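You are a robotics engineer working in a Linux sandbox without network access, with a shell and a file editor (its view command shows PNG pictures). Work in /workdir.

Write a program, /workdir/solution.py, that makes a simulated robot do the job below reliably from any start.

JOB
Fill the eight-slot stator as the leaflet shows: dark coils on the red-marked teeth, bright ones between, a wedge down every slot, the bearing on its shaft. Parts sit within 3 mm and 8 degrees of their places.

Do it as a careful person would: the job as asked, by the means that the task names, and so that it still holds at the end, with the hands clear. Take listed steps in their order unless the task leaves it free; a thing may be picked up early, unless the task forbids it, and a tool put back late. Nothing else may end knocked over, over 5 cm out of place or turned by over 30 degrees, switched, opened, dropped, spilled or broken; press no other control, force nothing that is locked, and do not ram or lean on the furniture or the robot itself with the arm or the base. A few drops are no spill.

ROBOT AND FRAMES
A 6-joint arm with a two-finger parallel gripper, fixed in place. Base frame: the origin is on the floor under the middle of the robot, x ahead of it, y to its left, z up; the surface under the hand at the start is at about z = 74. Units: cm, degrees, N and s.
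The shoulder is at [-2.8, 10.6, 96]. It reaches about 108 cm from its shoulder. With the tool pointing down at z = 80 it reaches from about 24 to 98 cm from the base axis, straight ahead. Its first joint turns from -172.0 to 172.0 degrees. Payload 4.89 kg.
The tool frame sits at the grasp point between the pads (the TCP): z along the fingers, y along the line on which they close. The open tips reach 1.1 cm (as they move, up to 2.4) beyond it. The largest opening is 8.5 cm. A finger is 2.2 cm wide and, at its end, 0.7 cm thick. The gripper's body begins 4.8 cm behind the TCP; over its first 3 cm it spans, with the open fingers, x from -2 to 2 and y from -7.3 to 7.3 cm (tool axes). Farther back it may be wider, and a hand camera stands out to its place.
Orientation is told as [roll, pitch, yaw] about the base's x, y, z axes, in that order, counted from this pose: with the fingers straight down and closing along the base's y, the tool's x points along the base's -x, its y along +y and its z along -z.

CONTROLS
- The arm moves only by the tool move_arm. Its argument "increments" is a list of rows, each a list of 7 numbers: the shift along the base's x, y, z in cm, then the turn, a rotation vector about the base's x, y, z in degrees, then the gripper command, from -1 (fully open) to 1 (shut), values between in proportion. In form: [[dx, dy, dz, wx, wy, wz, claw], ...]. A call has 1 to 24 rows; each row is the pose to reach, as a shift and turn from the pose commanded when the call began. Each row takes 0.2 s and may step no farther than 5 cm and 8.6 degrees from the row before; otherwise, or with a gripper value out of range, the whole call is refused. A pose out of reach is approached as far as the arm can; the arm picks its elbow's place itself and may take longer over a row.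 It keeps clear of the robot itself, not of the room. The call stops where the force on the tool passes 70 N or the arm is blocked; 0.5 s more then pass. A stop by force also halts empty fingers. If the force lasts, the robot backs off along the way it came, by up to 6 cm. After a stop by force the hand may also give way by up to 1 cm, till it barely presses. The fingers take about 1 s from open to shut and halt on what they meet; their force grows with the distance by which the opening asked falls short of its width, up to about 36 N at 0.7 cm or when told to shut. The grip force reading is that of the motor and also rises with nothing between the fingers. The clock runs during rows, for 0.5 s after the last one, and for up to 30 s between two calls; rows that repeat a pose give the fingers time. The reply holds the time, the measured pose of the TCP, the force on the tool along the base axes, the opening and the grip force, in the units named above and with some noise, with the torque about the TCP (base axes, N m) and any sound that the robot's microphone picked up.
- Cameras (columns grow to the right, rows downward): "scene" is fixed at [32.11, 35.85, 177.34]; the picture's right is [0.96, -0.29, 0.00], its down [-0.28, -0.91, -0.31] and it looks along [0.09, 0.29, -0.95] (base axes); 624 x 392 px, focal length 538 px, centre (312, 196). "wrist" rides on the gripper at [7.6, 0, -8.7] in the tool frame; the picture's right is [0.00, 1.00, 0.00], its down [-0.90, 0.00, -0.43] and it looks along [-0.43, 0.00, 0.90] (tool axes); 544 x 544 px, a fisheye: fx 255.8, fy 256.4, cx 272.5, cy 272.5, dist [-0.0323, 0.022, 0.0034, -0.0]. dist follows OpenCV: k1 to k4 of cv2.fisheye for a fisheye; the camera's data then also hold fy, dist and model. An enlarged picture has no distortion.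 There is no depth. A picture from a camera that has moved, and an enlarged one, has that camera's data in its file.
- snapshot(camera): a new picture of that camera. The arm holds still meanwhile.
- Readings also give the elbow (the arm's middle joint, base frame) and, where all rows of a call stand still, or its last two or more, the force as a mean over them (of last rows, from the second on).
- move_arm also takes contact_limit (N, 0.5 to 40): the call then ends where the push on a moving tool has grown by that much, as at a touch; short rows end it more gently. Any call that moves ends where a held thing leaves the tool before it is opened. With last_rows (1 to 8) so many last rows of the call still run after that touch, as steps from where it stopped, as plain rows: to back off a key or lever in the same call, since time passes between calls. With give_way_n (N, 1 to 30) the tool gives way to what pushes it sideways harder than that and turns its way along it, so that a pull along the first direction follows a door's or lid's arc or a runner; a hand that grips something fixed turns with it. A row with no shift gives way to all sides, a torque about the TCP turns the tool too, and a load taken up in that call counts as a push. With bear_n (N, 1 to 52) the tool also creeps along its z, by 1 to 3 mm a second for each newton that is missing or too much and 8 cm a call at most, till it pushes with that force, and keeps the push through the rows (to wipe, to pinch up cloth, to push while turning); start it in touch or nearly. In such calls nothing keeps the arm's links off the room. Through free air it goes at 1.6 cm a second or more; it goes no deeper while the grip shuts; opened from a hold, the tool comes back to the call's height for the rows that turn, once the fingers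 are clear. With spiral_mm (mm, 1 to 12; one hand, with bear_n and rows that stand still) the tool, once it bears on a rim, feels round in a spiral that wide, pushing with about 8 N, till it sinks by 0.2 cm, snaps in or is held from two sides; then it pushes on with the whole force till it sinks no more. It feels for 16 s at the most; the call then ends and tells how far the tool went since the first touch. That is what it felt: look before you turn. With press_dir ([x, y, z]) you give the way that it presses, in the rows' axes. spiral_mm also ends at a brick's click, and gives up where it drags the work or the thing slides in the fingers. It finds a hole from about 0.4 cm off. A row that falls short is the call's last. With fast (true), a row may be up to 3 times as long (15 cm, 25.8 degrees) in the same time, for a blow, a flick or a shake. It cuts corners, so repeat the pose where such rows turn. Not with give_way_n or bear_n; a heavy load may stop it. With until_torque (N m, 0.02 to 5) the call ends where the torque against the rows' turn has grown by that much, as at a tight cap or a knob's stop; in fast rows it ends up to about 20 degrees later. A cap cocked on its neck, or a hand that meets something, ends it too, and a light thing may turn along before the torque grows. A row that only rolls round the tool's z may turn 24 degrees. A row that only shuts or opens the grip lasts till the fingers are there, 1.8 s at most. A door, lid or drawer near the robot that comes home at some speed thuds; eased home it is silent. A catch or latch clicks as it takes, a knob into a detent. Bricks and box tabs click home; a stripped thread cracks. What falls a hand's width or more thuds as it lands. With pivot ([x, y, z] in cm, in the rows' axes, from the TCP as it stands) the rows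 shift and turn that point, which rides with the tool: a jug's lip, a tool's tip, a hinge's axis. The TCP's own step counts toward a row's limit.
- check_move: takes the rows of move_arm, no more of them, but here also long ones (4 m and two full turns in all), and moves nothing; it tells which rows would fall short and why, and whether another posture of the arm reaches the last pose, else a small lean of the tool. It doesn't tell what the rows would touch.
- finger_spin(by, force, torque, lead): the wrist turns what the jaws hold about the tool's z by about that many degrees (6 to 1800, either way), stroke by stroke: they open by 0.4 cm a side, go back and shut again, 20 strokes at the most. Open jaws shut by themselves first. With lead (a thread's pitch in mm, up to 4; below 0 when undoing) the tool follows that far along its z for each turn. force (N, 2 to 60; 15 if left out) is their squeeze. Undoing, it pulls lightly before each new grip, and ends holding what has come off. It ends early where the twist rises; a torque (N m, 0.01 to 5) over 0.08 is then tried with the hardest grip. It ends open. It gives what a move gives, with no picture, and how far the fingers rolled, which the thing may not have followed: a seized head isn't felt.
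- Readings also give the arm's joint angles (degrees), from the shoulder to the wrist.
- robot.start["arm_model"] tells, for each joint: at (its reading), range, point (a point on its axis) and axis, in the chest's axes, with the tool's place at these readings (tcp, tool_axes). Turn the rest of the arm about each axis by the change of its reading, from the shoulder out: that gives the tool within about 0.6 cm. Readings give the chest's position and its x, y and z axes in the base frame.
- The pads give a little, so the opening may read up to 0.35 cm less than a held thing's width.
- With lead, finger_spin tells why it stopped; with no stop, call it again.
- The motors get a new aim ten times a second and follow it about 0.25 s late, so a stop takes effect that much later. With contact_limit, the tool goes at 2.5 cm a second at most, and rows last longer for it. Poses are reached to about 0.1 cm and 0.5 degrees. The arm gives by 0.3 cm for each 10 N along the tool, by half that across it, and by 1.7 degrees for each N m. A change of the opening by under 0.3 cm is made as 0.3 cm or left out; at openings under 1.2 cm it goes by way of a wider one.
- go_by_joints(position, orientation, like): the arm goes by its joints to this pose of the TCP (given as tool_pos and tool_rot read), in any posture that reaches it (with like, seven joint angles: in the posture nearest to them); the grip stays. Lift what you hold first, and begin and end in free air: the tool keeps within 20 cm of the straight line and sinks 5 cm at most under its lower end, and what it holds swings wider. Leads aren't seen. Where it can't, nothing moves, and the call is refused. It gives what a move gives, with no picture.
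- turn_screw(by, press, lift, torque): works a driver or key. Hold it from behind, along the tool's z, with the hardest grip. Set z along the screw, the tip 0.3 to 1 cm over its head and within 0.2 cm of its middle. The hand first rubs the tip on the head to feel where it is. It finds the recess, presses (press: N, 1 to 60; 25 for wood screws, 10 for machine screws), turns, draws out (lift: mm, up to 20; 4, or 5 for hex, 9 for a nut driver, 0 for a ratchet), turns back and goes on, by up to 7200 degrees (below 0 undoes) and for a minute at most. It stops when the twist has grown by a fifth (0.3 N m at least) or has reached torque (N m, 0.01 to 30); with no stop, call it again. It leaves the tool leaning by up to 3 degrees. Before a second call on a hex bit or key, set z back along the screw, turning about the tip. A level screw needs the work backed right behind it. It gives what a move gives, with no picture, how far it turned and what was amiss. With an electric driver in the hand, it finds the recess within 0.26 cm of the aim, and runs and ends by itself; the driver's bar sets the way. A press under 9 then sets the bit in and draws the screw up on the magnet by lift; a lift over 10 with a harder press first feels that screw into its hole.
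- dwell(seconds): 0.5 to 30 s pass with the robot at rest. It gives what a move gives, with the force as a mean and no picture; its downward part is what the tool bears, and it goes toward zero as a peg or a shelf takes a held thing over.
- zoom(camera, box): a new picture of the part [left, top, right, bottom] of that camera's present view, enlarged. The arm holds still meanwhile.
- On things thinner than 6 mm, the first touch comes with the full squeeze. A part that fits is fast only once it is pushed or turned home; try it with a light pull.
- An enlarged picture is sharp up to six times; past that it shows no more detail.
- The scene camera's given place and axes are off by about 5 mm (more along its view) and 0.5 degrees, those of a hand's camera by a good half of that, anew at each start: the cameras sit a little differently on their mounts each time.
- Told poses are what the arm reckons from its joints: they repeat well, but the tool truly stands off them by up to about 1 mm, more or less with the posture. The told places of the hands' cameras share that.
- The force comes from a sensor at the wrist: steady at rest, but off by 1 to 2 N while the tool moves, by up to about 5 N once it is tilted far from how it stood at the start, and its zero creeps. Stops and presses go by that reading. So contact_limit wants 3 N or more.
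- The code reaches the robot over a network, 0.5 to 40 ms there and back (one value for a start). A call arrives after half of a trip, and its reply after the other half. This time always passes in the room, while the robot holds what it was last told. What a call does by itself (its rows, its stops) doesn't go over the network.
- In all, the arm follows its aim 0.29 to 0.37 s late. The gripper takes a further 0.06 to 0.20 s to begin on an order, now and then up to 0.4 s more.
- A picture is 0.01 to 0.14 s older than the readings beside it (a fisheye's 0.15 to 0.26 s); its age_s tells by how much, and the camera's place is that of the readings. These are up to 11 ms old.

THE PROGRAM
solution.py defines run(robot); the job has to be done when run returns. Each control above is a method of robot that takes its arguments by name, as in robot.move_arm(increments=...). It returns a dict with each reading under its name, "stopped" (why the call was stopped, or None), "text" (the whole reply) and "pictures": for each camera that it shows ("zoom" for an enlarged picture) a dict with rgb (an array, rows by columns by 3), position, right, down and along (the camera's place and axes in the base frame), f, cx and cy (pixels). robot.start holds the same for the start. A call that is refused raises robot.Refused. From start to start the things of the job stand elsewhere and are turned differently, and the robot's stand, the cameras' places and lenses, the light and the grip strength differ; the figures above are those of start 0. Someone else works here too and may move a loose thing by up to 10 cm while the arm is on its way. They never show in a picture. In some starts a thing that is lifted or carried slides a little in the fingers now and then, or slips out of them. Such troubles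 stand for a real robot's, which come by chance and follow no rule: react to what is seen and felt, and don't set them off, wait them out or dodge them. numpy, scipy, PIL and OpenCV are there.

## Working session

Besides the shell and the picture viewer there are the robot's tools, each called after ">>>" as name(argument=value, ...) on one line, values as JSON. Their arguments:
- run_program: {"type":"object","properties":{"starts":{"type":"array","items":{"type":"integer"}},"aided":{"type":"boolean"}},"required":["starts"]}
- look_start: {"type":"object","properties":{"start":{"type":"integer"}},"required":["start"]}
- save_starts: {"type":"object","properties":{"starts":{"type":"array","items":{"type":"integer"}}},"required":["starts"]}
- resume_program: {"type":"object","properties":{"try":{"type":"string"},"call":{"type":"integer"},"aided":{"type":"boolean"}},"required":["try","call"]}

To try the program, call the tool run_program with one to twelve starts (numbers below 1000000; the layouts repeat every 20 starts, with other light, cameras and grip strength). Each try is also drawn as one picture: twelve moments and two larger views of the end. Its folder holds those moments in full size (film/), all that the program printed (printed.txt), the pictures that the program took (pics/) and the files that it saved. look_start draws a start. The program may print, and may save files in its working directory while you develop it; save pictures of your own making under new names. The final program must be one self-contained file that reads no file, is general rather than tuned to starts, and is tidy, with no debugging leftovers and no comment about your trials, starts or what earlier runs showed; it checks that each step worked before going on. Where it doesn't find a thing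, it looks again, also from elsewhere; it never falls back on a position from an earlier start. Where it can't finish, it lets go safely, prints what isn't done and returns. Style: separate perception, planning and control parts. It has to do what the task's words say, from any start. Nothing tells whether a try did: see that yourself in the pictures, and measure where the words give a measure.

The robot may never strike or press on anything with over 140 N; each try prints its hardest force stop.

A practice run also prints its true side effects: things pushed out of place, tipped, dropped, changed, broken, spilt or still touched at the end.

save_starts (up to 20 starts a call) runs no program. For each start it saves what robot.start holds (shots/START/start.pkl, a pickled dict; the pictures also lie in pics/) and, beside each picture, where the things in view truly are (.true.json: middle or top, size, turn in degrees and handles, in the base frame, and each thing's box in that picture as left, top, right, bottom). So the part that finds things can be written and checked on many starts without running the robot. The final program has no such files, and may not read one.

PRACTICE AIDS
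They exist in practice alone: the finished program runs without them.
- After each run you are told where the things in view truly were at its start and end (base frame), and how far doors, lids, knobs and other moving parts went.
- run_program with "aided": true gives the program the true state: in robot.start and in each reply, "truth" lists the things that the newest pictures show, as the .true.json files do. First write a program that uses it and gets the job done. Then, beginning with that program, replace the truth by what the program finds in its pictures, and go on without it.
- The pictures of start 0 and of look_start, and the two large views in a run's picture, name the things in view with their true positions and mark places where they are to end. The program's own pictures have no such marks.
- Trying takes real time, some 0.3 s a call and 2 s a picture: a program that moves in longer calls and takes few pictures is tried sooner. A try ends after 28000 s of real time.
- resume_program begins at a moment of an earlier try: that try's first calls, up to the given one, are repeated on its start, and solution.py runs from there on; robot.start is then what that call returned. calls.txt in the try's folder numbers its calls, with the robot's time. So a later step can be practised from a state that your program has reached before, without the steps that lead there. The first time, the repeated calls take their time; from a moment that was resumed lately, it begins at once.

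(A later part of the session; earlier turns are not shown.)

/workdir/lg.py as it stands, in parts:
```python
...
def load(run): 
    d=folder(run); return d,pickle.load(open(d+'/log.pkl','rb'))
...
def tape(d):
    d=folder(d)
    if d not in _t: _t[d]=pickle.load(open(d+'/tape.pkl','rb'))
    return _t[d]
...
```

```bash
cd /workdir; cat src/g_job.py
```

```text
# ======================================================================================
# The job
# ======================================================================================

class GiveUp(Exception):
    """The job cannot be finished."""


class Blocked(GiveUp):
    """The arm does not get to a pose."""


class Job:
    """Fills the seats in the leaflet's order and checks each one."""

    CALIBRATION = [(0, 0, 0), (0, 0, 100), (22, 0, 0), (0, -25, 0), (-22, 0, 0), (0, 0, -100)]
    HOME_TOLERANCE = 0.2

    def __init__(self, robot):
        self.hand = Hand(robot)
        self.eyes = Eyes(robot, self.hand)
        self.arm = Arm(robot.start)
        self.room = self.planner = None
        self.seats = {}
        self.refuted = []

    def do(self):
        self.find_stator()
        self.survey()
        for kinds in COILS, (WEDGE, BEARING):
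            for kind in kinds:
                self.fill(kind)
            self.review(kinds)

    def open_seats(self, kind):
        filled = [seat.name for seat in self.room.seated] if self.room else []
        return [seat for seat in self.seats.values()
                if seat.kind is kind and seat.name not in filled]

    def known(self, kind):
        return [part for part in self.room.parts if part.kind is kind]

    def travel(self, goal, load=()):
        """Goes to a pose; if something is in the way, backs off and tries once higher up."""
        hand = self.hand
        for rise in (0, 8):
            start, gap = hand.aim, max(hand.gap, hand.opening)
            arrived = hand.reach(*self.planner.route(start, goal, gap, load, rise))
            distance, angle = separation(hand.pose, goal)
            if arrived and distance < 0.6 and angle < 2.0:
                return
            note('astray', distance=distance, angle=angle, goal=goal)
            hand.move(shifted(between(hand.pose, start, 3.0, 10.0)[0], 2 * UP), step=1.0)
        self.room.barred.append((goal, 6.0))
        raise Blocked('the arm cannot get to where it has to be')

    def look_from(self, eyes, point, radius, yaw=None, load=()):
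        """Close views of a point with the hand camera at each of the places `eyes`."""
        yaw = heading(self.room.bench[:, 0]) if yaw is None else yaw
        views = []
        for eye in eyes:
            self.travel(self.planner.vantage(eye, yaw, self.hand.opening), load)
            views.append(self.eyes.close(point, radius))
        return views

    # ---------------------------------------------------------------- the stator

    def set_scene(self, stator):
        outward = self.arm.bearing_of(stator)
        bench = frame(*(place(stator) - STATOR_HEIGHT * UP),
                      yaw=outward + (heading(stator[:, 0]) - outward + 45) % 90 - 45)
        self.room = Room(stator, bench)
        self.planner = Planner(self.arm, self.room, place(self.eyes.mount))

    def set_stator(self, stator):
        def roominess(seat):
            """Seats to the near left and right have most room, so they are kept for last."""
            return -abs(abs(wrap(heading(seat.outward) - heading(self.room.bench[:, 0]))) - 115)

        self.room.set_stator(stator)
        seats = {seat.name: seat for seat in seats_of(stator)}
        order = self.seats or sorted(seats, key=lambda name: roominess(seats[name]))
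        self.seats = {name: seats[name] for name in order}
        self.room.seated = [seats[seat.name] for seat in self.room.seated]

    def stator_sightings(self):
        """Rough poses of the stator, from the first pictures and then from other places."""
        yield spot_stator(self.eyes.first)
        for swing in (45, 70, 25):
            goal = frame(*self.arm.base[:2], TABLE_Z + 42, yaw=swing) @ frame(45)
            self.hand.reach(frame(*place(self.hand.aim)[:2], goal[2, 3],
                                  yaw=heading(self.hand.aim[:, 0])), goal)
            yield spot_stator([self.eyes.wide(), self.eyes.scene()])

    def find_stator(self):
        """Measures the stator and, on it, the hand camera's true place."""
        for rough in filter(None, self.stator_sightings()):
            near, views, fits = rough.pose, [], []
            for attitude in self.CALIBRATION:
                self.set_scene(near)
                self.travel(self.planner.calibration_pose(attitude))
                view = self.eyes.close(place(near), 7.5 if fits else 9.5)
                found = fit_stator(view, place(near))
                if found:
                    views.append(view)
                    fits.append(found)
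                    near = fits[0].pose
                elif not fits:
                    break
            if len(fits) >= 5:
                stator, offset, error = calibrate(views, fits)
                if error < 1.0:
                    self.eyes.offset = offset
                    self.eyes.align()
                    self.set_scene(shifted(stator, -self.eyes.bias))
                    self.set_stator(self.room.stator)
                    note('stator', pose=self.room.stator, offset=offset, bias=self.eyes.bias, mount=self.eyes.mount, error=error, s=[f.support for f in fits])
                    return
        raise GiveUp('the stator was not found')

    def stator_stays(self):
        """Whether the stator is about where it was; follows it if enough of it shows."""
        stator = self.room.stator
        view = self.eyes.close(place(stator), 7.5)
        found = follow_stator(view, stator)
        note('stays', seen=found.support, old=support(view, STATOR, stator, tolerance=0.1), off=inverse(stator) @ found.pose)
        if found.support > 0.35:
            self.set_stator(found.pose)
            return True
        return support(view, STATOR, stator, tolerance=0.1) > 0.1

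    def track_stator(self, load=()):
        """Measures the stator again from above, in case it has been pushed."""
        stator = self.room.stator
        for radius, within in ((7.5, 1.5), (19, 12), (7.5, 1.5)):
            view, = self.look_from([place(stator) + 21 * UP], place(stator), radius, load=load)
            found = refit_stator(view, stator, within)
            stator = stator if found is None else found
            if found is not None and within < 2:
                self.set_stator(stator)
                return view
        raise GiveUp('the stator is no longer seen')

    # ---------------------------------------------------------------- finding parts

    def overhead(self, centre, radius):
        """Two views from high over a place, the one from the robot's side first."""
        views = []
        for ahead in (-4, 10):
            pose = frame(*centre[:2], self.room.table + 30, yaw=heading(self.room.bench[:, 0]))
            pose = pose @ frame(ahead)
            while self.room.clearance(pose, MAX_GAP) < 2.5 and pose[2, 3] < self.room.table + 42:
                pose = shifted(pose, UP)
            self.travel(self.planner.drawn_in(pose))
            views.append(self.eyes.close(centre, radius))
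        return views

    def survey(self):
        """Finds the leaflet, the trays and the parts that stand ready."""
        room = self.room
        self.hand.opening = MAX_GAP
        self.travel(self.planner.drawn_in(room.bench @ frame(6, 0, 36)))
        leaflet = find_leaflet(self.eyes.wide(), place(room.bench))
        if leaflet:
            room.add_leaflet(*leaflet)
        parts = []
        for side in (-26, 0, 26):
            centre = apply(room.bench, (2, side, TRAY_FLOOR))
            views = self.overhead(centre, 17)
            for kind in filter(self.open_seats, KINDS):
                parts += find_parts(views, kind, kind.rests[:1], centre, 24, 10, 0.6)
        room.parts = [part for part in room.parts if part.pose[2, 2] < 0.95]
        parts = distinct(p for p in parts if self.is_new(p) and apart(p, self.refuted, 1.0))
        note('survey', leaflet=leaflet, parts=[(p.kind.name, p.pose, p.support) for p in parts])
        for kind in KINDS:
            room.parts += [part for part in parts if part.kind is kind][:self.lacking(kind)]
        room.trays = []
        room.add_tray(self.known(DARK_COIL) + self.known(BRIGHT_COIL))
        room.add_tray(self.known(WEDGE))

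    def lacking(self, kind):
        return max(0, len(self.open_seats(kind)) - len(self.known(kind)))

    def is_new(self, part, views=()):
        room = self.room
        return (room.may_hold(part) and apart(part, room.parts, 1.5)
                and apart(part, room.seated, 1.2)
                and not any(room.hides(part, place(view.pose)) for view in views))

    def lookouts(self, near):
        """Places to search, each with its size and two views of it; `near` comes first."""
        room = self.room
        if near is not None:
            centre = np.r_[near[:2], room.table + TRAY_FLOOR]
            yield centre, 13, self.overhead(centre, 13)
        for ahead, side in ((2, 0), (2, -26), (2, 26), (-18, -15), (-18, 15)):
            centre = apply(room.bench, (ahead, side, TRAY_FLOOR))
            yield centre, 17, self.overhead(centre, 17)
        for turn in (180, 90, -90, 0):
            outward = frame(*room.middle, yaw=heading(room.bench[:, 0]) + turn)
            centre = apply(outward, (5, 0, TRAY_FLOOR))
            eyes = [apply(outward, (16, side, 24)) for side in (-5, 5)]
            yield centre, 7, self.look_from(eyes, centre, 9)

    def hints(self, kind, near):
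        """What looks like a part: the clear cases at each lookout, the doubtful ones last."""
        given, doubtful = [], []
        for centre, radius, views in self.lookouts(near):
            levels = [(centre, 1.3 * radius)]
            if level_distance(centre, self.room.middle) < radius:
                levels += [(place(self.room.stator) + height * UP, half)
                           for height, half in ((0.6, 8), (SHAFT_TOP - 1.0, 2))]
            found = [hint for foot, half in levels for hint in
                     find_parts(views, kind, kind.rests + kind.jams, foot, half, 10, 0.35)]
            found = distinct(h for h in found if self.is_new(h, views) and apart(h, given, 1.0))
            note('search', hints=[(h.pose, h.support) for h in found])
            doubtful += found
            for hint in found:
                if hint.support > 0.65:
                    given.append(hint)
                    yield hint
        yield from distinct(h for h in doubtful if apart(h, given, 1.0))[:14]

    def search(self, kind, near=None):
        """Looks, however they lie, for the parts of a kind that are still lacking."""
        if not self.lacking(kind):
            return
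        self.hand.opening = MAX_GAP
        for hint in self.hints(kind, near):
            if self.is_new(hint):
                self.room.parts += filter(None, [self.examine(hint)])
            if not self.lacking(kind):
                return

    def examine(self, hint, yaw=None):
        """The part's exact pose from two close views, or None if it is not there."""
        point = place(hint.pose)
        yaw = heading(self.room.bench[:, 0]) if yaw is None else yaw
        over = frame(*point, yaw=yaw)
        radius = level_distance(point, self.room.middle)
        if radius < 11 and not self.room.is_on_stator(hint):
            over = frame(*point, yaw=heading(self.room.middle - point))
            over = over @ frame(-1.5 * np.clip(7.0 - radius, 0, 3))
        aside = min((apply(over, (-6, side, 19)) for side in (-7, 7)),
                    key=lambda eye: level_distance(eye, self.arm.base))
        views = self.look_from([aside, apply(over, (-7.6, 0, 16.5))], point, 4.5, yaw)
        part = measure_part(views[::-1], hint, lambda found: self.is_new(found, views))
        note('examine', kind=hint.kind.name, was=hint.pose, found=[(part.pose, part.support)] if part else [])
        # On the stator, some of a part is hidden among the coils.
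        sure = part and part.support > part.kind.sure - 0.1 * self.room.is_on_stator(part)
        return part if sure else None

    # ---------------------------------------------------------------- one kind of part

    def fill(self, kind):
        def urgency(part):
            """Parts astray come first, unless they had to be put off; then the nearest."""
            return (failures(part), not self.room.is_on_stator(part), part.pose[2, 2] ** 2 > 0.9,
                    level_distance(place(part.pose), self.arm.base))

        def failures(part):
            return sum(not apart(part, [other], 1.0) for other in put_off)

        put_off = []
        for _ in range(5 * len(self.open_seats(kind)) + 20):
            if not self.open_seats(kind):
                return
            if not self.known(kind):
                self.search(kind)
            if not self.known(kind):
                raise GiveUp(f'no further {kind.name} was found')
            part = min(self.known(kind), key=urgency)
            if failures(part) > 6:
                break
            self.room.forget(part)
            stuck = self.advance(part, self.open_seats(kind))
            if stuck:
                if failures(stuck):
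                    self.make_room(stuck, failures(stuck))
                put_off.append(stuck)
        if self.open_seats(kind):
            raise GiveUp(f'a {kind.name} would not go to its place')

    def make_room(self, part, failures):
        """Stands aside a neighbour that keeps the fingers from a part, or drags the part clear."""
        neighbour = failures % 2 and self.planner.hindrance(part)
        note('room', neighbour=neighbour and neighbour.pose)
        if neighbour:
            self.room.forget(neighbour)
            self.advance(neighbour, self.planner.table_seats(neighbour.kind))
            return
        self.room.forget(part)
        self.room.touched = []
        drag = self.planner.drag(part)
        note('drag', drag=drag)
        if drag is None:
            self.room.parts.append(part)
            return
        self.drag(*drag)
        self.search(part.kind, place(part.pose) + drag[1])

    def advance(self, hint, seats):
        """Brings a part a step nearer to one of the seats; gives it back if it stays put."""
        kind = hint.kind
        plan = self.planner.to_seats(grips_on(hint), seats)
        self.hand.opening = plan.grip.gap if plan else 5.0
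        part = self.examine(hint, heading(plan.grip.pose[:, 1]) - 90 if plan else None)
        if part is None:
            note('gone')
            self.refuted.append(hint)
            self.survey()
            self.search(kind, place(hint.pose))
            return None
        plan = self.planner.next_move(part, seats)
        if plan is None and self.room.touched:
            self.room.touched = []
            plan = self.planner.next_move(part, seats)
        note('plan', part=part.pose, plan=plan and (plan.grip.pose, plan.grip.axis, plan.hold, plan.seat.name, hand_at_seat(plan)))
        try:
            if plan is None or not self.pick(part, plan):
                self.room.parts.append(part)
                return part
            self.room.touched = []
            self.deliver(plan, part)
        except Slipped:
            note('lost')
            self.recover(kind, plan.seat.name)
        return None

    def deliver(self, plan, part):
        """Brings the held part to its seat or, failing that, puts it down."""
        try:
            if plan.seat.name is None:
                self.put_down(plan)
                return
            if self.install(plan):
                return
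        except Blocked:
            if self.hand.held_width is None:
                raise
        back = plan._replace(seat=table_seat(part.kind, part.pose), alike=np.eye(4))
        self.put_down(self.planner.to_table(plan) or back)
        if part.kind is WEDGE:
            self.review(COILS)

    def recover(self, kind, seat_name):
        """Finds a part again that has slipped out of the fingers."""
        where, seat = place(self.hand.pose), self.seats.get(seat_name)
        self.hand.shift(4 * UP, step=1.5)
        if seat and level_distance(where, place(seat.pose)) < 4.5:
            out = self.inspect(seat)
            if out is not None and self.finish(seat, out):
                return
        self.search(kind, where)

    # ---------------------------------------------------------------- handling

    def pick(self, part, plan):
        hand, grasp, width = self.hand, plan.grip.pose, plan.grip.width
        ready, above = approach_to(grasp, plan.grip.hop)
        hand.opening = gap = plan.grip.gap
        try:
            self.travel(ready)
        except Blocked:
            return False
        left = hand.feel(above, 0.5)
        if left > 0.1:
            left += plan.grip.hop
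        elif lies_flat(part):
            # The tips have to slide on what the wedge lies on, and they grow longer as they shut.
            left = hand.feel(shifted(grasp, -0.6 * UP), 0.08) - 0.6
            hand.shift(((tip_length(width) - tip_length(gap)) * grasp[2, 2] - 0.1) * UP)
        else:
            left = hand.feel(grasp, 0.25)
        if left > 0.35:
            self.room.add_touch(hand.pose, gap)
            self.room.barred.append((grasp, 0.7))
        elif not hand.grip(width):
            hand.open(gap)
        note('grip', ok=hand.held_width is not None, left=left)
        if hand.aim[2, 3] < above[2, 3]:
            hand.move(above, step=hand.SLOW)
        hand.move(ready, step=2.0)
        return hand.held_width is not None

    def drag(self, pose, shift):
        """Sets the shut tips lightly on a part and draws it along."""
        hand = self.hand
        ready, above = approach_to(pose, SHORT_HOP)
        hand.opening = 0.0
        self.travel(ready)
        if hand.feel(above, 0.5) < 0.1:
            hand.feel(shifted(pose, -0.8 * UP), 0.1)
            hand.shift(-0.12 * UP)
            hand.shift(shift, step=0.5, contact_limit=12.0)
        hand.move(*approach_to(hand.aim, SHORT_HOP)[::-1], step=1.0)

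    def carry(self, plan):
        """Brings the part up to its seat; gives the plan for how it is held, and if in doubt."""
        kind = plan.seat.kind
        self.travel(shifted(hand_at_seat(plan), plan.seat.wait), load_of(plan))
        view = self.eyes.close(place(self.hand.pose @ plan.hold), 3.7)
        hold, slid = measure_hold(view, kind, plan.hold)
        note('held', kind=kind.name, hold=plan.hold, found=hold, slid=slid)
        if kind is not WEDGE or plan.grip.axis == 1:
            plan = plan._replace(hold=hold)
        return plan, slid and kind is WEDGE

    def put_down(self, plan):
        hand, width, seat = self.hand, plan.grip.width, plan.seat
        pose = hand_at_seat(self.carry(plan)[0])
        hand.move(shifted(pose, 2.0 * UP), step=1.0)
        left = hand.feel(shifted(pose, -0.6 * UP), 0.1)
        note('down', left=left)
        hand.open(width + SPARE)
        if seat.kind is WEDGE and plan.grip.axis == 1:
            # Shutting once more squares the wedge up, so that it stays standing.
            hand.grip(width)
            hand.open(width + SPARE)
        hand.move(*approach_to(hand.aim, LONG_HOP)[::-1], step=1.0)
        self.room.parts.append(Part(seat.kind, seat.pose, 1.0))

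    def install(self, plan):
        """Leads the held part into its seat, feeling for the opening; False if it stays held."""
        hand = self.hand
        for attempt, offset in enumerate(entry_offsets(plan.seat)):
            plan, unsure = self.carry(plan)
            if attempt == 2 or not self.stator_stays():
                self.track_stator(load_of(plan))
                plan = plan._replace(seat=self.seats[plan.seat.name])
                if not self.planner.can_bring(plan):
                    return False
                plan, unsure = self.carry(plan)
                self.stator_stays()
            if unsure and attempt:
                return False
            plan = plan._replace(seat=self.seats[plan.seat.name])
            seat, (depth, enough) = plan.seat, entry_depth(plan)
            home = shifted(hand_at_seat(plan), apply(frame(yaw=heading(seat.outward)), offset))
            hand.reach(shifted(home, (seat.mouth + 0.8) * seat.way), step=1.2)
            hand.move(shifted(home, (seat.mouth + 0.2) * seat.way))
            stuck = hand.press(shifted(home, depth * seat.way), 6.0)
            out = (place(hand.pose) - place(home)) @ seat.way
            note('enter', out=out, ok=bool(out < enough or not stuck))
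            if out < enough or not stuck:
                self.release(plan, out)
                return True
            hand.move(shifted(hand.aim, (seat.mouth + 0.8 - out) * seat.way), step=hand.SLOW)
        return False

    def release(self, plan, out):
        """Lets go of a part that has entered its seat, and sees it home."""
        hand, seat = self.hand, plan.seat
        hand.open(plan.grip.width + (SPARE if seat.way[2] else 0.6))
        hand.shift(3.2 * UP, step=1.0)
        if not self.finish(seat, out):
            self.search(seat.kind, place(seat.pose))

    def finish(self, seat, out):
        """Pushes a part home until both touch and sight say that it is; False if it is gone."""
        for force in (5.0, 10.0, 18.0, 28.0):
            felt = out
            if seat.kind is not BEARING or out > self.HOME_TOLERANCE:
                felt = self.push_home(seat, out, force)
            out = felt
            if felt is None or seat.way[2]:
                seen = self.inspect(seat)
                if seen is None:
                    return False
                out = seen if felt is None or seen > felt + 0.3 else felt
            if out <= self.HOME_TOLERANCE:
                self.room.seated.append(seat)
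                return True
            if seat.way[2] and force > 5 and out > 1.0:
                # It is cocked or beside its grooves, so it has to be taken out again.
                self.room.parts.append(Part(seat.kind, shifted(seat.pose, out * UP), 1.0))
                return True
        raise GiveUp(f'the {seat.kind.name} on {seat.name} does not go home')

    def push_home(self, seat, out, force):
        """Pushes with the shut tips, or grips the bearing; tells how far out it felt a stop."""
        hand, width = self.hand, 2 * BEARING_HALF[1]
        home = self.planner.pushing_pose(seat, hand.aim)
        start = shifted(home, max(out, 0.0) * seat.way)
        if seat.kind is BEARING:
            hand.opening = width + SPARE
            self.hover(shifted(home, (seat.mouth + 1.5) * UP))
            hand.feel(start, 0.3)
            met = hand.grip(width) and hand.press(shifted(home, -1.2 * UP), force)
        else:
            hand.opening = 0.0
            start = shifted(start, 0.35 * seat.way)
            self.hover(shifted(start, 1.4 * UP))
            met = hand.feel(start, 0.35) < 0.2 and (
                out > 0.3 and hand.press(shifted(home, 0.3 * seat.way), force)
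                or hand.press(shifted(home, -0.5 * seat.way), force, 0.12))
        felt = (place(hand.pose) - place(home)) @ seat.way
        note('felt', out=felt, met=bool(met))
        if seat.kind is BEARING:
            hand.open(width + SPARE)
        back = shifted(hand.aim, 0.6 * met * seat.way)
        hand.move(back, shifted(back, 4 * UP), step=1.0)
        return felt if met else None

    def hover(self, pose):
        """Goes to a pose just over the work: straight if it is near, else by way of higher up."""
        distance, angle = separation(self.hand.aim, pose)
        if distance > 6 or angle > 20:
            self.hand.shift(3 * UP)
            self.travel(shifted(pose, 3 * UP))
        self.hand.reach(pose, step=1.5)

    # ---------------------------------------------------------------- checking

    def inspect(self, seat):
        """How far the part on a seat stands out, or None if two pairs of views show none there."""
        self.hand.opening = 6.0
        yaw = heading(self.hand.aim[:, 1]) - 90
        outward = seat.outward if seat.outward.any() else -frame(yaw=yaw)[:3, 0]
        over = frame(*place(seat.pose), yaw=heading(outward))
        for side in (2, -4):
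            eyes = apply(over, [(0, -side, 19), (7, side, 19)])
            views = self.look_from(eyes, place(seat.pose) + 0.7 * seat.way, 4.5, yaw)
            out = measure_seating(views, seat)
            if out is not None:
                return out
        return None

    def review(self, kinds):
        """Checks from above that the parts still sit home, and mends what does not."""
        self.hand.opening = MAX_GAP
        views = [self.track_stator()]
        top = place(self.room.stator)
        if kinds[0] is WEDGE:
            views += self.look_from([top + self.room.bench[:3, :3] @ (-5, 5, 21)], top, 7.5)
        for seat in list(self.seats.values()):
            if any(seat.kind is kind for kind in kinds):
                out = measure_seating(views, seat)
                if out is None or out > self.HOME_TOLERANCE:
                    out = self.inspect(seat)
                if out is None or out > self.HOME_TOLERANCE:
                    self.room.seated = [s for s in self.room.seated if s.name != seat.name]
                    if out is not None:
                        self.finish(seat, out)
        for kind in kinds:
            self.fill(kind)

    def withdraw(self):
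        """Lets go of what is held, at a touch, and takes the hand away from the work."""
        hand = self.hand
        try:
            if hand.held_width:
                hand.feel(shifted(hand.aim, (self.room.table - hand.aim[2, 3]) * UP), 0.3)
                hand.open(hand.held_width + SPARE)
        except Slipped:
            pass
        hand.shift(5 * UP, step=1.5)
        if self.room:
            hand.opening = MAX_GAP
            self.travel(self.planner.drawn_in(self.room.bench @ frame(-12, 0, 34)))


def run(robot):
    job = Job(robot)
    try:
        job.do()
    except (GiveUp, Slipped, robot.Refused) as reason:
        print(f'Stopped: {str(reason) or "a part slipped"}')
    try:
        job.withdraw()
    except (GiveUp, robot.Refused) as reason:
        print(f'The hand could not withdraw: {reason}')
    missing = [f'{kind.name} on {seat.name}' for kind in KINDS for seat in job.open_seats(kind)]
    if missing or not job.seats:
        print('Not done:', ', '.join(missing) or 'the whole job')
    else:
        print('The stator is filled.')
```

```bash
cd /workdir; cat src/d_finding.py; cat lg.py
```

```text
# ======================================================================================
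# Perception: the stator and the parts
# ======================================================================================

# A stance is a way to lie: the direction in the part that points up, the turn after which it
# looks the same, and how far it may be tilted from that. A kind's plain `rests` are listed from
# the handiest on, `jams` are how it sticks askew in a pocket and `leans` are all other stances.
# `alike` are its symmetries, and `sure` is the support that proves it is there.
Stance = namedtuple('Stance', 'up period play')
Kind = namedtuple('Kind', 'name shape half tints rests jams leans alike sure')
Part = namedtuple('Part', 'kind pose support')


def leaning_stances(wanted, count=80):
    """Stances spread evenly over the wanted upward directions."""
    z = 1 - (2 * np.arange(count) + 1) / count
    around = np.arange(count) * np.pi * (3 - np.sqrt(5))
    ups = np.c_[np.sqrt(1 - z * z) * np.cos(around), np.sqrt(1 - z * z) * np.sin(around), z]
    return [Stance(up, 360, 12.0) for up in ups if wanted(*up)]


def coil_kind(name, tape, tints):
    return Kind(name, coil_shape(tape), COIL_HALF, tints,
                [Stance(up, 180, 0.3) for up in np.eye(3)[[2, 0, 1]]], [],
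                leaning_stances(lambda x, y, z: x > -0.1 and z > -0.1),
                [frame(roll=roll, yaw=yaw) for roll in (0, 180) for yaw in (0, 180)], 0.55)


# Tints: for a kind of edge, the ranges of log(red / green) and log(green / blue) inside it.
DARK_COIL = coil_kind('dark coil', RED_TAPE,
                      {COPPER: ((0.45, 1.6), (-0.1, 1.0)), RED_TAPE: ((0.65, 2.0), (-0.4, 0.6))})
BRIGHT_COIL = coil_kind('bright coil', WHITE,
                        {COPPER: ((0.25, 0.85), (0.3, 1.3)), WHITE: ((-0.2, 0.4), (-0.2, 0.5))})
WEDGE = Kind('wedge', wedge_shape(), WEDGE_HALF, {BAMBOO: ((-0.1, 0.35), (0.15, 0.8))},
             [Stance(UP, 180, 0.3), Stance((1, 0, 0.117), 360, 0.3), Stance((0, 1, 0), 360, 0.3),
              Stance((0, 1e-6, -1), 180, 0.3)], [Stance((0.4, 0, 0.92), 360, 6.0)],
             leaning_stances(lambda x, y, z: y > -0.1), [frame(yaw=0), frame(yaw=180)], 0.68)
BEARING = Kind('bearing', bearing_shape(), BEARING_HALF, {SEAL: ((-0.3, 0.3), (-0.3, 0.3))},
               [Stance(UP, 1, 4.0)], [Stance((0, 0.3, 1), 360, 8.0)],
               [Stance((0, side, 1), 360, 12.0) for side in (0.8, 1.7)],
               [frame(yaw=yaw) for yaw in range(0, 360, 45)], 0.55)
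COILS = (DARK_COIL, BRIGHT_COIL)
KINDS = (*COILS, WEDGE, BEARING)
STATOR = stator_shape()
LINERS = stator_shape(red_marks=False)
RED_MARKS = stator_shape(liners=False)


def best_of(fits):
    return max(fits, key=lambda found: found.support, default=None)


def spot_stator(views):
    """The stator's rough pose from wide pictures, or None."""
    attitudes = [frame(yaw=yaw) for yaw in range(0, 45, 5)]
    centre = np.array([50.0, 30.0, TABLE_Z + STATOR_HEIGHT])
    return best_of(found for view in views
                   for found in spot(view, LINERS, attitudes, centre, 65, 4, least=0.5, apart=8))


def fit_stator(view, near):
    """The stator's pose in one close picture, with x along a red tooth, or None."""
    attitudes = [frame(yaw=yaw) for yaw in range(0, 90, 3)]
    rough = best_of(spot(view, STATOR, attitudes, near, 3.5, 8, least=0.3))
    if rough is None:
        return None
    found = best_of(fit([view], STATOR, rough.pose @ frame(yaw=yaw), (1, 1, 1, 2, 2, 3),
                        reaches=(0.5, 0.3, 0.2, 0.1, 0.05)) for yaw in (0, 45))
    return found if found.support > 0.5 else None


def refit_stator(view, last, within):
    """The stator's pose from its red marks, at most `within` cm from the last one, or None."""
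    attitudes = [frame(yaw=heading(last[:, 0]) + turn) for turn in range(-42, 45, 3)]
    rough = best_of(spot(view, RED_MARKS, attitudes, place(last), within, 8, least=0.3))
    found = rough and fit([view], RED_MARKS, rough.pose, (0.5, 0.5, 1e-3, 1e-3, 1e-3, 3.0))
    note('refit', off=found and inverse(last) @ found.pose, s=found and found.support)
    return found.pose if found and found.support > 0.35 else None


def follow_stator(view, last):
    """The stator's pose, close to the last one, from those marks that show past the hand."""
    return fit([view], STATOR, last, (0.2, 0.2, 1e-3, 1e-3, 1e-3, 1.5),
               reaches=(0.25, 0.15, 0.08, 0.05))


def calibrate(views, fits):
    """The stator's pose and the camera's offset on its mount that agree with all the views."""
    matches = [match_edges(view, STATOR, found.pose, 0.06, -np.inf)
               for view, found in zip(views, fits)]

    def errors(values):
        stator, offset = fits[0].pose @ twist(values[:6]), twist(values[6:])
        slant = np.degrees(stator[2, :2]) / 0.05
        misfits = []
        for view, found, match in zip(views, fits, matches):
            quarters = round(heading((inverse(stator) @ found.pose)[:, 0]) / 90)
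            pose = stator @ frame(yaw=90 * quarters)
            misfits.append(misfit(view, match, pose, view.pose @ offset)[match.found])
        return np.concatenate([*misfits, slant, values[6:]])

    values = least_squares(errors, np.zeros(12)).x
    solved = least_squares(errors, values, loss='soft_l1', f_scale=0.7)
    stator = fits[0].pose @ twist(solved.x[:6])
    level = frame(*place(stator), yaw=heading(stator[:, 0]))
    return level, twist(solved.x[6:]), float(np.median(np.abs(solved.fun)))


def find_leaflet(view, middle):
    """The foot of the leaflet near a point on the table: its frame, x away, and half its width."""
    scale = 2
    plan = view.plan(middle, 36, scale)
    red, _, blue = np.moveaxis(log_colour(plan.rgb), 2, 0)
    points = plan.ground(np.dstack(np.meshgrid(*map(np.arange, blue.shape))), middle[2]) - middle
    usual = np.median(blue[np.linalg.norm(points, axis=2) < 17])
    pale = (blue > usual + 0.5) & (red - blue < 0.33) & (np.linalg.norm(points, axis=2) > 11)
    pale = cv2.morphologyEx(pale.astype(np.uint8), cv2.MORPH_CLOSE, np.ones((3, 3), np.uint8))
    count, labels, stats, _ = cv2.connectedComponentsWithStats(pale)
    areas = stats[1:, cv2.CC_STAT_AREA] / scale ** 2
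    if count < 2 or areas.max() < 40:
        return None
    points = points[labels == 1 + areas.argmax()]
    foot = max((frame(yaw=yaw) for yaw in range(0, 360, 2)),
               key=lambda turn: (points @ turn[:3, 0]).min())
    away, along, _ = (points @ foot[:3, :3]).T
    return (shifted(foot, middle) @ frame(away.min(), (along.max() + along.min()) / 2),
            np.ptp(along) / 2 + 2)


def attitude_of(stance):
    attitude = np.eye(4)
    attitude[:3, :3] = Rotation.align_vectors([UP], [stance.up])[0].as_matrix()
    return attitude


def half_height(kind, pose):
    up = np.abs(pose[2, :3])
    if kind is BEARING:
        up = np.array([np.hypot(*up[:2]), 0.0, up[2]])
    return up @ kind.half


def foot_of(part):
    return place(part.pose) - half_height(part.kind, part.pose) * UP


def pocket_top(kind, pose):
    """Up to where a part may be hidden in a tray."""
    height = half_height(kind, pose)
    return pose[2, 3] - height + TRAY_TOP - TRAY_FLOOR if height > 1.5 else -np.inf


def lies_flat(part):
    return part.kind is WEDGE and abs(part.pose[2, 1]) > 0.985


def find_parts(views, kind, stances, foot, half, scale, least):
    """The parts resting near `foot` on which two views agree; the surest come first."""
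    parts, shape = [], kind.shape
    for stance in stances:
        attitude = attitude_of(stance)
        middle = foot + half_height(kind, attitude) * UP
        floor = pocket_top(kind, shifted(attitude, middle))
        spread = np.r_[0.5, 0.5, 0.5, np.maximum(8 * np.abs(attitude[2, :3]), stance.play)]
        attitudes = [frame(yaw=yaw) @ attitude for yaw in range(0, stance.period, 10)]
        hints = spot(views[0], shape, attitudes, middle, half, scale, floor)
        for hint in hints[:max(1, round(0.6 * half))]:
            if half > 5:
                hint = best_of(spot(views[0], shape, attitudes, place(hint.pose), 0.8, 16, floor, 0))
            sight = place(views[0].pose) - place(hint.pose)
            guess = max((shifted(hint.pose, sight / sight[2] * rise)
                         for rise in np.arange(-1.6, 1.9, 0.2)),
                        key=lambda at: support(views[1], shape, at, pocket_top(kind, at), 0.12))
            hidden = pocket_top(kind, guess)
            found = fit(views, shape, guess, spread, hidden)
            if (found.support >= least and found.pose[2, 3] > guess[2, 3] - 0.6
                    and tints_suit(views[0], kind, found.pose, hidden)):
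                parts.append(Part(kind, *found))
    return distinct(parts)


def tints_suit(view, kind, pose, floor=-np.inf):
    return all(low <= value <= high for channel, ranges in kind.tints.items()
               for value, (low, high) in zip(tint(view, kind.shape, pose, channel, floor), ranges))


def apart(thing, others, distance=2.0):
    return all(np.linalg.norm(place(thing.pose) - place(other.pose)) > distance for other in others)


def distinct(parts):
    """The parts without those that are only weaker readings of another."""
    kept = []
    for part in sorted(parts, key=lambda p: -p.support):
        if apart(part, kept):
            kept.append(part)
    return kept


def measure_part(views, hint, wanted):
    """The wanted part near a hint from two close views, lying plainly, askew or leaning."""
    def best_in(stances, scale, least):
        return best_of(filter(wanted, find_parts(views, kind, stances, foot, 2.0, scale, least)))

    def better(best, other, margin):
        if other is None or best is None:
            return best or other
        both_flat = lies_flat(best) and lies_flat(other)
        return other if other.support > best.support + margin and not both_flat else best

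    kind, foot = hint.kind, foot_of(hint)
    best = best_in(kind.rests + kind.jams, 16, 0.4)
    if best:
        floor = pocket_top(kind, best.pose)
        askew = fit(views, kind.shape, best.pose, (0.4, 0.4, 0.4, 6.0, 6.0, 6.0), floor)
        best = better(best, Part(kind, *askew), 0.06)
    if best is None or best.support < kind.sure + 0.18:
        best = better(best, best_in(kind.leans, 12, 0.5), 0.08)
    return best


def measure_hold(view, kind, hold):
    """How a part sits in the fingers, and whether it has slid or swung between them."""
    def refine(guess, slide, swing):
        axes = np.abs(guess[:3, :3].T)
        spread = np.r_[axes @ (slide, 0.05, slide), axes @ (0.5, swing, 0.5)]
        return fit([view], kind.shape, view.hand @ guess, spread, reaches=(0.2, 0.12, 0.06, 0.04))

    sight = unit(place(hold) - place(inverse(view.hand) @ view.pose))
    across = np.cross(sight, (0, 1, 0))
    unmoved = shifted(hold, -place(hold))
    trials = [frame(*(place(hold) + side * across + depth * sight), pitch=swing) @ unmoved
              for side in np.arange(-1.4, 1.5, 0.2) for depth in (-0.4, 0.3, 1.0)
              for swing in range(-28, 29, 7)]
    trials.sort(key=lambda trial: -support(view, kind.shape, view.hand @ trial, tolerance=0.1))
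    kept = refine(hold, 0.06, 4.0 if kind is BEARING else 1.5)
    moved = best_of(refine(trial, 0.4, 6.0) for trial in trials[:4])
    slid = moved.support > max(kept.support + 0.12, 0.4)
    # One view of a thin part hints that it has slid, but does not tell how it sits now.
    best = moved if slid and not kind.shape.thin else kept
    note('holdfit', kept=Fit(inverse(view.hand) @ kept.pose, kept.support), moved=Fit(inverse(view.hand) @ moved.pose, moved.support))
    return (inverse(view.hand) @ best.pose if best.support > 0.3 else hold), slid


def measure_seating(views, seat):
    """How far the part on a seat stands out from it, or None if no such part is there."""
    kind = seat.kind
    if kind is WEDGE:
        floor, spread, farthest, sag = 0.55, (0.25, 0.1, 0.3, 2.0, 2.0, 2.0), 2.2, 0.0
    elif kind is BEARING:
        floor, spread, farthest, sag = -1.0, (0.06, 0.06, 0.3, 1.0, 1.0, 3.0), 4.1, 0.0
    else:
        floor, spread, farthest, sag = 1.1, (0.3, 0.05, 0.05, 1.5, 1.5, 3.0), 2.1, 0.1
    floor += seat.pose[2, 3]
    best = best_of(fit(views, kind.shape, shifted(seat.pose, out * seat.way - sag * UP), spread, floor)
                   for out in np.arange(0, farthest, 0.4))
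    note('seating', seat=seat.name, kind=kind.name, at=seat.pose, off=inverse(seat.pose) @ best.pose, s=best.support)
    if best.support < 0.45 or not tints_suit(views[0], kind, best.pose, floor):
        return None
    corners = mirrored([kind.half * (1, 0.8, 1)]) if kind.half is COIL_HALF else [0 * UP]
    return (apply(best.pose, corners) @ seat.way).max() - (apply(seat.pose, corners) @ seat.way).max()


class Eyes:
    """Takes pictures and keeps the hand camera's calibration."""

    def __init__(self, robot, hand):
        self.robot, self.hand = robot, hand
        self.first = [View.of(picture) for picture in robot.start['pictures'].values()]
        self.lens = View.of(robot.start['pictures']['wrist'])
        self.mount = inverse(hand.pose) @ self.lens.pose
        self.offset, self.bias = np.eye(4), np.zeros(3)
        self.readings = []

    def own(self, picture):
        view = View.of(picture)
        self.readings.append((self.hand.pose, place(view.pose) - place(self.hand.pose)))
        told = shifted(view.pose, -self.bias)
        view.hand, view.pose = told @ inverse(self.mount), told @ self.offset
        return view

    def align(self):
        """Finds by how much the camera's told places stand off the hand's told poses."""
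        terms = np.vstack([np.c_[hand[:3, :3], np.eye(3, 2)] for hand, _ in self.readings])
        told = np.concatenate([camera for _, camera in self.readings])
        solved = np.linalg.lstsq(terms, told, rcond=None)[0]
        self.mount[:3, 3], self.bias[:2] = solved[:3], solved[3:]

    def wide(self):
        return self.own(self.robot.snapshot(camera='wrist')['pictures']['wrist'])

    def scene(self):
        return View.of(self.robot.snapshot(camera='scene')['pictures']['scene'])

    def close(self, point, radius):
        """An enlarged picture of the surroundings of a point."""
        camera = self.hand.pose @ self.mount @ self.offset
        middle = self.lens.project(point, camera)
        half = self.lens.focal[0] * np.arctan2(radius, np.linalg.norm(point - place(camera)))
        size = self.lens.rgb.shape[0]
        middle = np.clip(middle, half, size - half)
        box = [int(round(edge)) for edge in np.r_[middle - half, middle + half]]
        return self.own(self.robot.zoom(camera='wrist', box=box)['pictures']['zoom'])
import pickle,sys,json,glob,os
from dbg import *
def folder(run): return run if os.path.isdir(run) else 'runs/'+run
def load(run): 
    d=folder(run); return d,pickle.load(open(d+'/log.pkl','rb'))
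_t={}
def tape(d):
    d=folder(d)
    if d not in _t: _t[d]=pickle.load(open(d+'/tape.pkl','rb'))
    return _t[d]
def picture(d,n):
    p=list(tape(d)[n][2]['pictures'].values())[-1]; return {**p,'rgb':cv2.imdecode(p['rgb'],1)}
def view(d,L,n):
    v=View.of(picture(d,n)); s=tape(d)[0][2]; st=View.of(s['pictures']['wrist'])
    e=[e for e in L if e['tag']=='stator'][-1]; mount=e.get('mount',inverse(frame(*s['tool_pos'],*s['tool_rot']))@st.pose)
    v.pose=shifted(v.pose,-e.get('bias',0*UP)); v.hand=v.pose@inverse(mount); v.pose=v.pose@e['offset']; return v
def sheet(run,first,last,out='pics/a.png',size=256,cols=6):
    ims=[]
    for n,(name,a,r) in enumerate(tape(run)):
        if first<=n<=last and r.get('pictures'):
            im=cv2.resize(picture(run,n)['rgb'][...,::-1],(size,size),interpolation=cv2.INTER_AREA); cv2.putText(im,str(n),(3,16),0,0.55,(0,255,0),2); ims.append(im)
    mont(ims,out,min(cols,len(ims)))
def calls(run,first,last):
    for n,(name,a,r) in enumerate(tape(run)):
        if first<=n<=last:
            if 'tool_pos' in r and name=='move_arm': print(n,len(a['increments']),np.round(a['increments'][-1],2).tolist(),'->',r['tool_pos'],r['tool_rot'],'F',r.get('mean force',r['contact_force']),'g',r['finger_gap'],(r['stopped'] or '')[:60],r.get('sound') or '')
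            else: print(n,name)
```

```bash
cd /workdir; cat > t40.py <<'E'
from lg import *
from scipy.spatial.transform import Rotation as R
d,L=load('024_start4')
for e in L:
    if e['tag']=='seating' and e['kind']=='wedge':
        o=e['off']; print(e['call'],e['seat'],np.round(o[:3,3],2),np.round(R.from_matrix(o[:3,:3]).as_rotvec(degrees=True),1),round(e['s'],2), np.round(e['at'][:3,3],1))
    elif e['tag'] in('felt','enter','refit'): print(e['call'],e['tag'],{k:v for k,v in e.items() if k in('out','met','ok','s')})
print(len(tape(d)))
E
python t40.py; cat dbg.py | head -60; cat src/b_shapes.py
```

```text
4 refit {'s': 0.8430920058212952}
20 refit {'s': 0.8531998767797316}
194 enter {'out': np.float64(1.4232653708491085), 'ok': True}
210 felt {'out': np.float64(0.02990833167399387), 'met': True}
215 slot 6 [ 0.05  0.02 -0.03] [ 0.7 -0.5  0.7] 0.99 [38.1 47.9 82.7]
252 enter {'out': np.float64(-0.13681599446437076), 'ok': True}
260 refit {'s': 0.8032796852097187}
262 slot 1 [ 0.02 -0.03 -0.1 ] [-0.7  0.4 -0.2] 1.0 [38.1 58.  82.7]
262 slot 8 [-0.06  0.   -0.17] [ 1.5 -0.1 -1. ] 0.88 [41.1 55.1 82.7]
262 slot 2 [-0.04 -0.11  0.21] [-7.1  0.4 -0. ] 0.87 [34.  58.  82.7]
266 slot 2 [0.03 0.03 0.  ] [1. 0. 0.] 0.97 [34.  58.  82.7]
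266 slot 7 [ 0.21 -0.08  0.71] [-2.6  3.1  3.5] 0.36 [41.1 50.9 82.7]
270 slot 7 [ 0.21 -0.01  2.01] [-1.4  1.3  2.4] 0.44 [41.1 50.9 82.7]
274 slot 7 [ 0.19  0.17 -0.21] [-1.4 -2.2 -0.7] 0.56 [41.1 50.9 82.7]
274 slot 4 [ 0.12  0.   -0.12] [ 0.4 -0.5 -0.3] 0.82 [31.  50.9 82.7]
274 slot 5 [ 0.05 -0.1  -0.09] [ 0.1 -1.   0. ] 0.84 [34.  48.  82.7]
274 slot 3 [ 0.08  0.03 -0.03] [ 1.  -0.6 -0.2] 0.9 [31.  55.1 82.7]
274 slot 6 [-0.08 -0.09 -0.03] [-2.   0.4  0.3] 0.81 [38.1 48.  82.7]
277
import pickle, numpy as np, cv2
from core import *
from mont import mont
np.set_printoptions(suppress=True,precision=3,linewidth=170)
def draw(view,shape,pose,floor=-np.inf,im=None):
    im=view.rgb[...,::-1].copy() if im is None else im
    m=match_edges(view,shape,pose,0.06,floor)
    px=view.project(apply(pose,m.edges.point)); e=np.abs(misfit(view,m,pose))
    sc=view.focal[0]/np.linalg.norm(place(pose)-place(view.pose))
    for p,f,d in zip(px,m.found,e):
        c=(0,255,0) if f and d<max(1,.04*sc) else ((0,255,255) if f else (255,0,255))
        cv2.circle(im,tuple(np.rint(p*16).astype(int).tolist()),24,c,-1,cv2.LINE_AA,4)
    return im
def pv(T): return np.r_[T[:3,3],Rotation.from_matrix(T[:3,:3]).as_euler('xyz',degrees=True)].round(3)

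# ======================================================================================
# Perception: what the things look like
# ======================================================================================

# Each edge is looked for in a mix of log R, G and B that is higher on its inner side.
COPPER, WHITE, RED, RED_TAPE, BAMBOO, SEAL, CREASE = range(7)
CHANNELS = np.array([[0.7, 0.0, -0.7], [0.0, 0.0, 0.7], [0.8, -0.8, 0.0], [1.2, -0.4, 0.0],
                     [-0.4, 1.8, -0.4], [-0.33, -0.33, -0.33], [0.7, 0.7, 0.7]], np.float32)

Edges = namedtuple('Edges', 'point tangent outward channel')


def select(edges, keep):
    return Edges(*(field[keep] for field in edges))


def join(parts):
    return Edges(*(np.concatenate(fields) for fields in zip(*parts)))


def along_outline(corners, spacing):
    """Evenly spaced points and tangents on a closed polygon."""
    sides = np.roll(corners, -1, axis=0) - corners
    lengths = np.linalg.norm(sides, axis=1)
    ends = np.cumsum(lengths)
    at = np.arange(spacing / 2, ends[-1], spacing)
    side = np.searchsorted(ends, at)
    share = 1 - (ends[side] - at) / lengths[side]
    return corners[side] + share[:, None] * sides[side], unit(sides[side])


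class Shape:
    """A thing's edges: the outlines of its convex solids and the marks on its faces."""

    def __init__(self, spacing, inset=0.0, thin=False):
        self.spacing, self.inset, self.thin = spacing, inset, thin
        self.solids = []
        self.marks = []
        self.facing = np.zeros((0, 4))

    def add_solid(self, points, channel):
        self.solids.append((np.array(points, float), channel))

    def add_mark(self, points, tangents, outward, channel, normal, min_facing=0.25):
        """A mark shows where the cosine between its normal and the sight line is enough."""
        count = len(points)
        tangents, outward = (np.broadcast_to(v, (count, 3)) for v in (tangents, outward))
        self.marks.append(Edges(points, tangents, outward, np.full(count, channel)))
        self.facing = np.vstack([self.facing, np.tile([*normal, min_facing], (count, 1))])

    def add_line(self, start, end, outward, channel, normal, count=None, min_facing=0.25):
        start, end = np.array(start, float), np.array(end, float)
        count = count or max(2, round(np.linalg.norm(end - start) / self.spacing))
        points = start + np.outer((np.arange(count) + 0.5) / count, end - start)
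        self.add_mark(points, unit(end - start), outward, channel, normal, min_facing)

    def add_circle(self, centre, radius, channel, inner_side=1, normal=UP):
        turn = np.linspace(0, 2 * np.pi, max(12, round(6.3 * radius / self.spacing)), False)
        radial = np.c_[np.cos(turn), np.sin(turn), 0 * turn]
        self.add_mark(centre + radius * radial, np.cross(UP, radial), inner_side * radial,
                      channel, normal)

    def add_patch(self, pose, x0, x1, half_width, channel):
        """A rectangle that faces up."""
        def line(a, b, outward):
            a, b = np.array(a), np.array(b)
            ends = apply(pose, [a + 0.1 * (b - a), b - 0.1 * (b - a)])
            self.add_line(*ends, pose[:3, :3] @ outward, channel, UP)
        for x, side in ((x0, -1), (x1, 1)):
            line((x, -half_width, 0), (x, half_width, 0), (side, 0, 0))
            line((x0, side * half_width, 0), (x1, side * half_width, 0), (0, side, 0))

    def edges(self, eye):
        """The edges that show from a point given in the thing's frame."""
        found = []
        if self.marks:
            marks = join(self.marks)
            facing = (unit(eye - marks.point) * self.facing[:, :3]).sum(1)
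            found.append(select(marks, facing > self.facing[:, 3]))
        sight = -unit(eye)
        right = unit(np.cross(sight, [0.31, 0.57, 0.76]))
        axes = np.array([right, np.cross(sight, right), sight])

        def flatten(points):
            seen = (points - eye) @ axes.T
            return (100 * seen[:, :2] / seen[:, 2:]).astype(np.float32)

        solids = self.solids
        if self.thin and abs(sight[1]) > 0.75:
            # Seen face on, a thin thing's rim is in shadow and its near face is the outline.
            solids = [(solid[solid[:, 1] * eye[1] > 0], channel) for solid, channel in solids]
        hulls = [solid[cv2.convexHull(flatten(solid), returnPoints=False).ravel()]
                 for solid, _ in solids]
        for hull, (solid, channel) in zip(hulls, solids):
            points, tangents = along_outline(hull, self.spacing)
            outward = unit(np.cross(tangents, points - eye))
            outward *= np.sign((outward * (points - solid.mean(0))).sum(1))[:, None]
            keep = np.ones(len(points), bool)
            for other in (flatten(h) for h in hulls if h is not hull):
                keep &= [cv2.pointPolygonTest(other, tuple(p.tolist()), False) < 0
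                         for p in flatten(points + 0.03 * outward)]
            found.append(select(Edges(points, tangents, outward,
                                      np.full(len(points), channel)), keep))
        return join(found)


def mirrored(points):
    """The points with all their mirror images in x and y."""
    return [np.multiply(p, (sx, sy, 1)) for p in points for sx in (-1, 1) for sy in (-1, 1)]


def stator_shape(liners=True, red_marks=True):
    """Origin on the axis, level with the top of the teeth; x along a red-marked tooth."""
    shape = Shape(0.3)
    for tooth in range(8):
        pose = frame(yaw=45 * tooth)
        if liners:
            shape.add_patch(pose, HUB_RADIUS, LINER_END, LINER_HALF_WIDTH, WHITE)
        if red_marks and tooth % 2 == 0:
            shape.add_patch(pose, 5.902, 6.215, 0.606, RED)
            shape.add_circle(apply(pose, (2.744, 0, 0)), 0.476, RED)
    return shape


def coil_shape(tape):
    """Origin in the middle of the window, x along the window's axis."""
    shape = Shape(0.15, inset=0.2)
    half, corner, fillet = COIL_HALF, 0.68, 0.27
    quarter = np.radians(np.linspace(0, 90, 7))
    body = []
    for a, b, side in itertools.product(quarter, quarter, (-1, 1)):
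        radius = corner - fillet + fillet * np.cos(b)
        body.append((half[0] - fillet + fillet * np.sin(b), half[1] - corner + radius * np.cos(a),
                     side * (half[2] - corner + radius * np.sin(a))))
    shape.add_solid(mirrored(body), COPPER)
    face, top = half[0] + 0.01, half[2] + 0.04
    wide, high = COIL_WINDOW
    for end, side in itertools.product((-1, 1), repeat=2):
        shape.add_line((-0.45, 0.2 * side, top * end), (0.45, 0.2 * side, top * end),
                       (0, side, 0), tape, (0, 0, end))
        shape.add_line(*[(face * side, y, half[2] * end) for y in (-0.16, 0.16)],
                       (side, 0, 0), tape, (0.6 * -side, 0, 0.8 * end), 5, 0.75)
        shape.add_line((face * side, -0.16, high * end), (face * side, 0.16, high * end),
                       (0, 0, -end), tape, (side, 0, 0), 5)
        for edge in (-1, 1):
            ends = [(face * side, 0.235 * edge, z * end) for z in (1.3, 1.75)]
            shape.add_line(*ends, (0, edge, 0), tape, (side, 0, 0))
            # The window is bounded by the near or the far rim of each wall.
            ends = [(0.67 * side * edge, wide * end, z) for z in (-0.8, 0.8)]
            shape.add_line(*ends, (0, -end, 0), COPPER, (0.93 * side, 0.37 * end * edge, 0),
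                           min_facing=0.9)
    return shape


def wedge_shape():
    """Origin in the middle of the wedge, y across its thickness, the broad head up."""
    shape = Shape(0.1, inset=0.14, thin=True)
    width, thick, top = WEDGE_HALF
    body, shoulder = WEDGE_BODY_HALF_WIDTH, top - WEDGE_HEAD
    shape.add_solid(mirrored([(width, thick, top), (width, thick, shoulder)]), BAMBOO)
    shape.add_solid(mirrored([(body, thick, shoulder), (body, thick, WEDGE_CHAMFER - top),
                              (body - WEDGE_CHAMFER, thick, -top)]), BAMBOO)
    for side in (-1, 1):
        shape.add_line((width * side, -0.09, top), (width * side, 0.09, top), (side, 0, 0),
                       CREASE, (side, 0, 0), 3)
    return shape


def bearing_shape():
    """Origin in the middle of the bearing; its mark is the dark seal between the steel rings."""
    shape = Shape(0.2, inset=0.2)
    top = BEARING_HALF[2] * UP
    shape.add_circle(top, 1.46, SEAL)
    shape.add_circle(top, 1.06, SEAL, inner_side=-1)
    return shape
```

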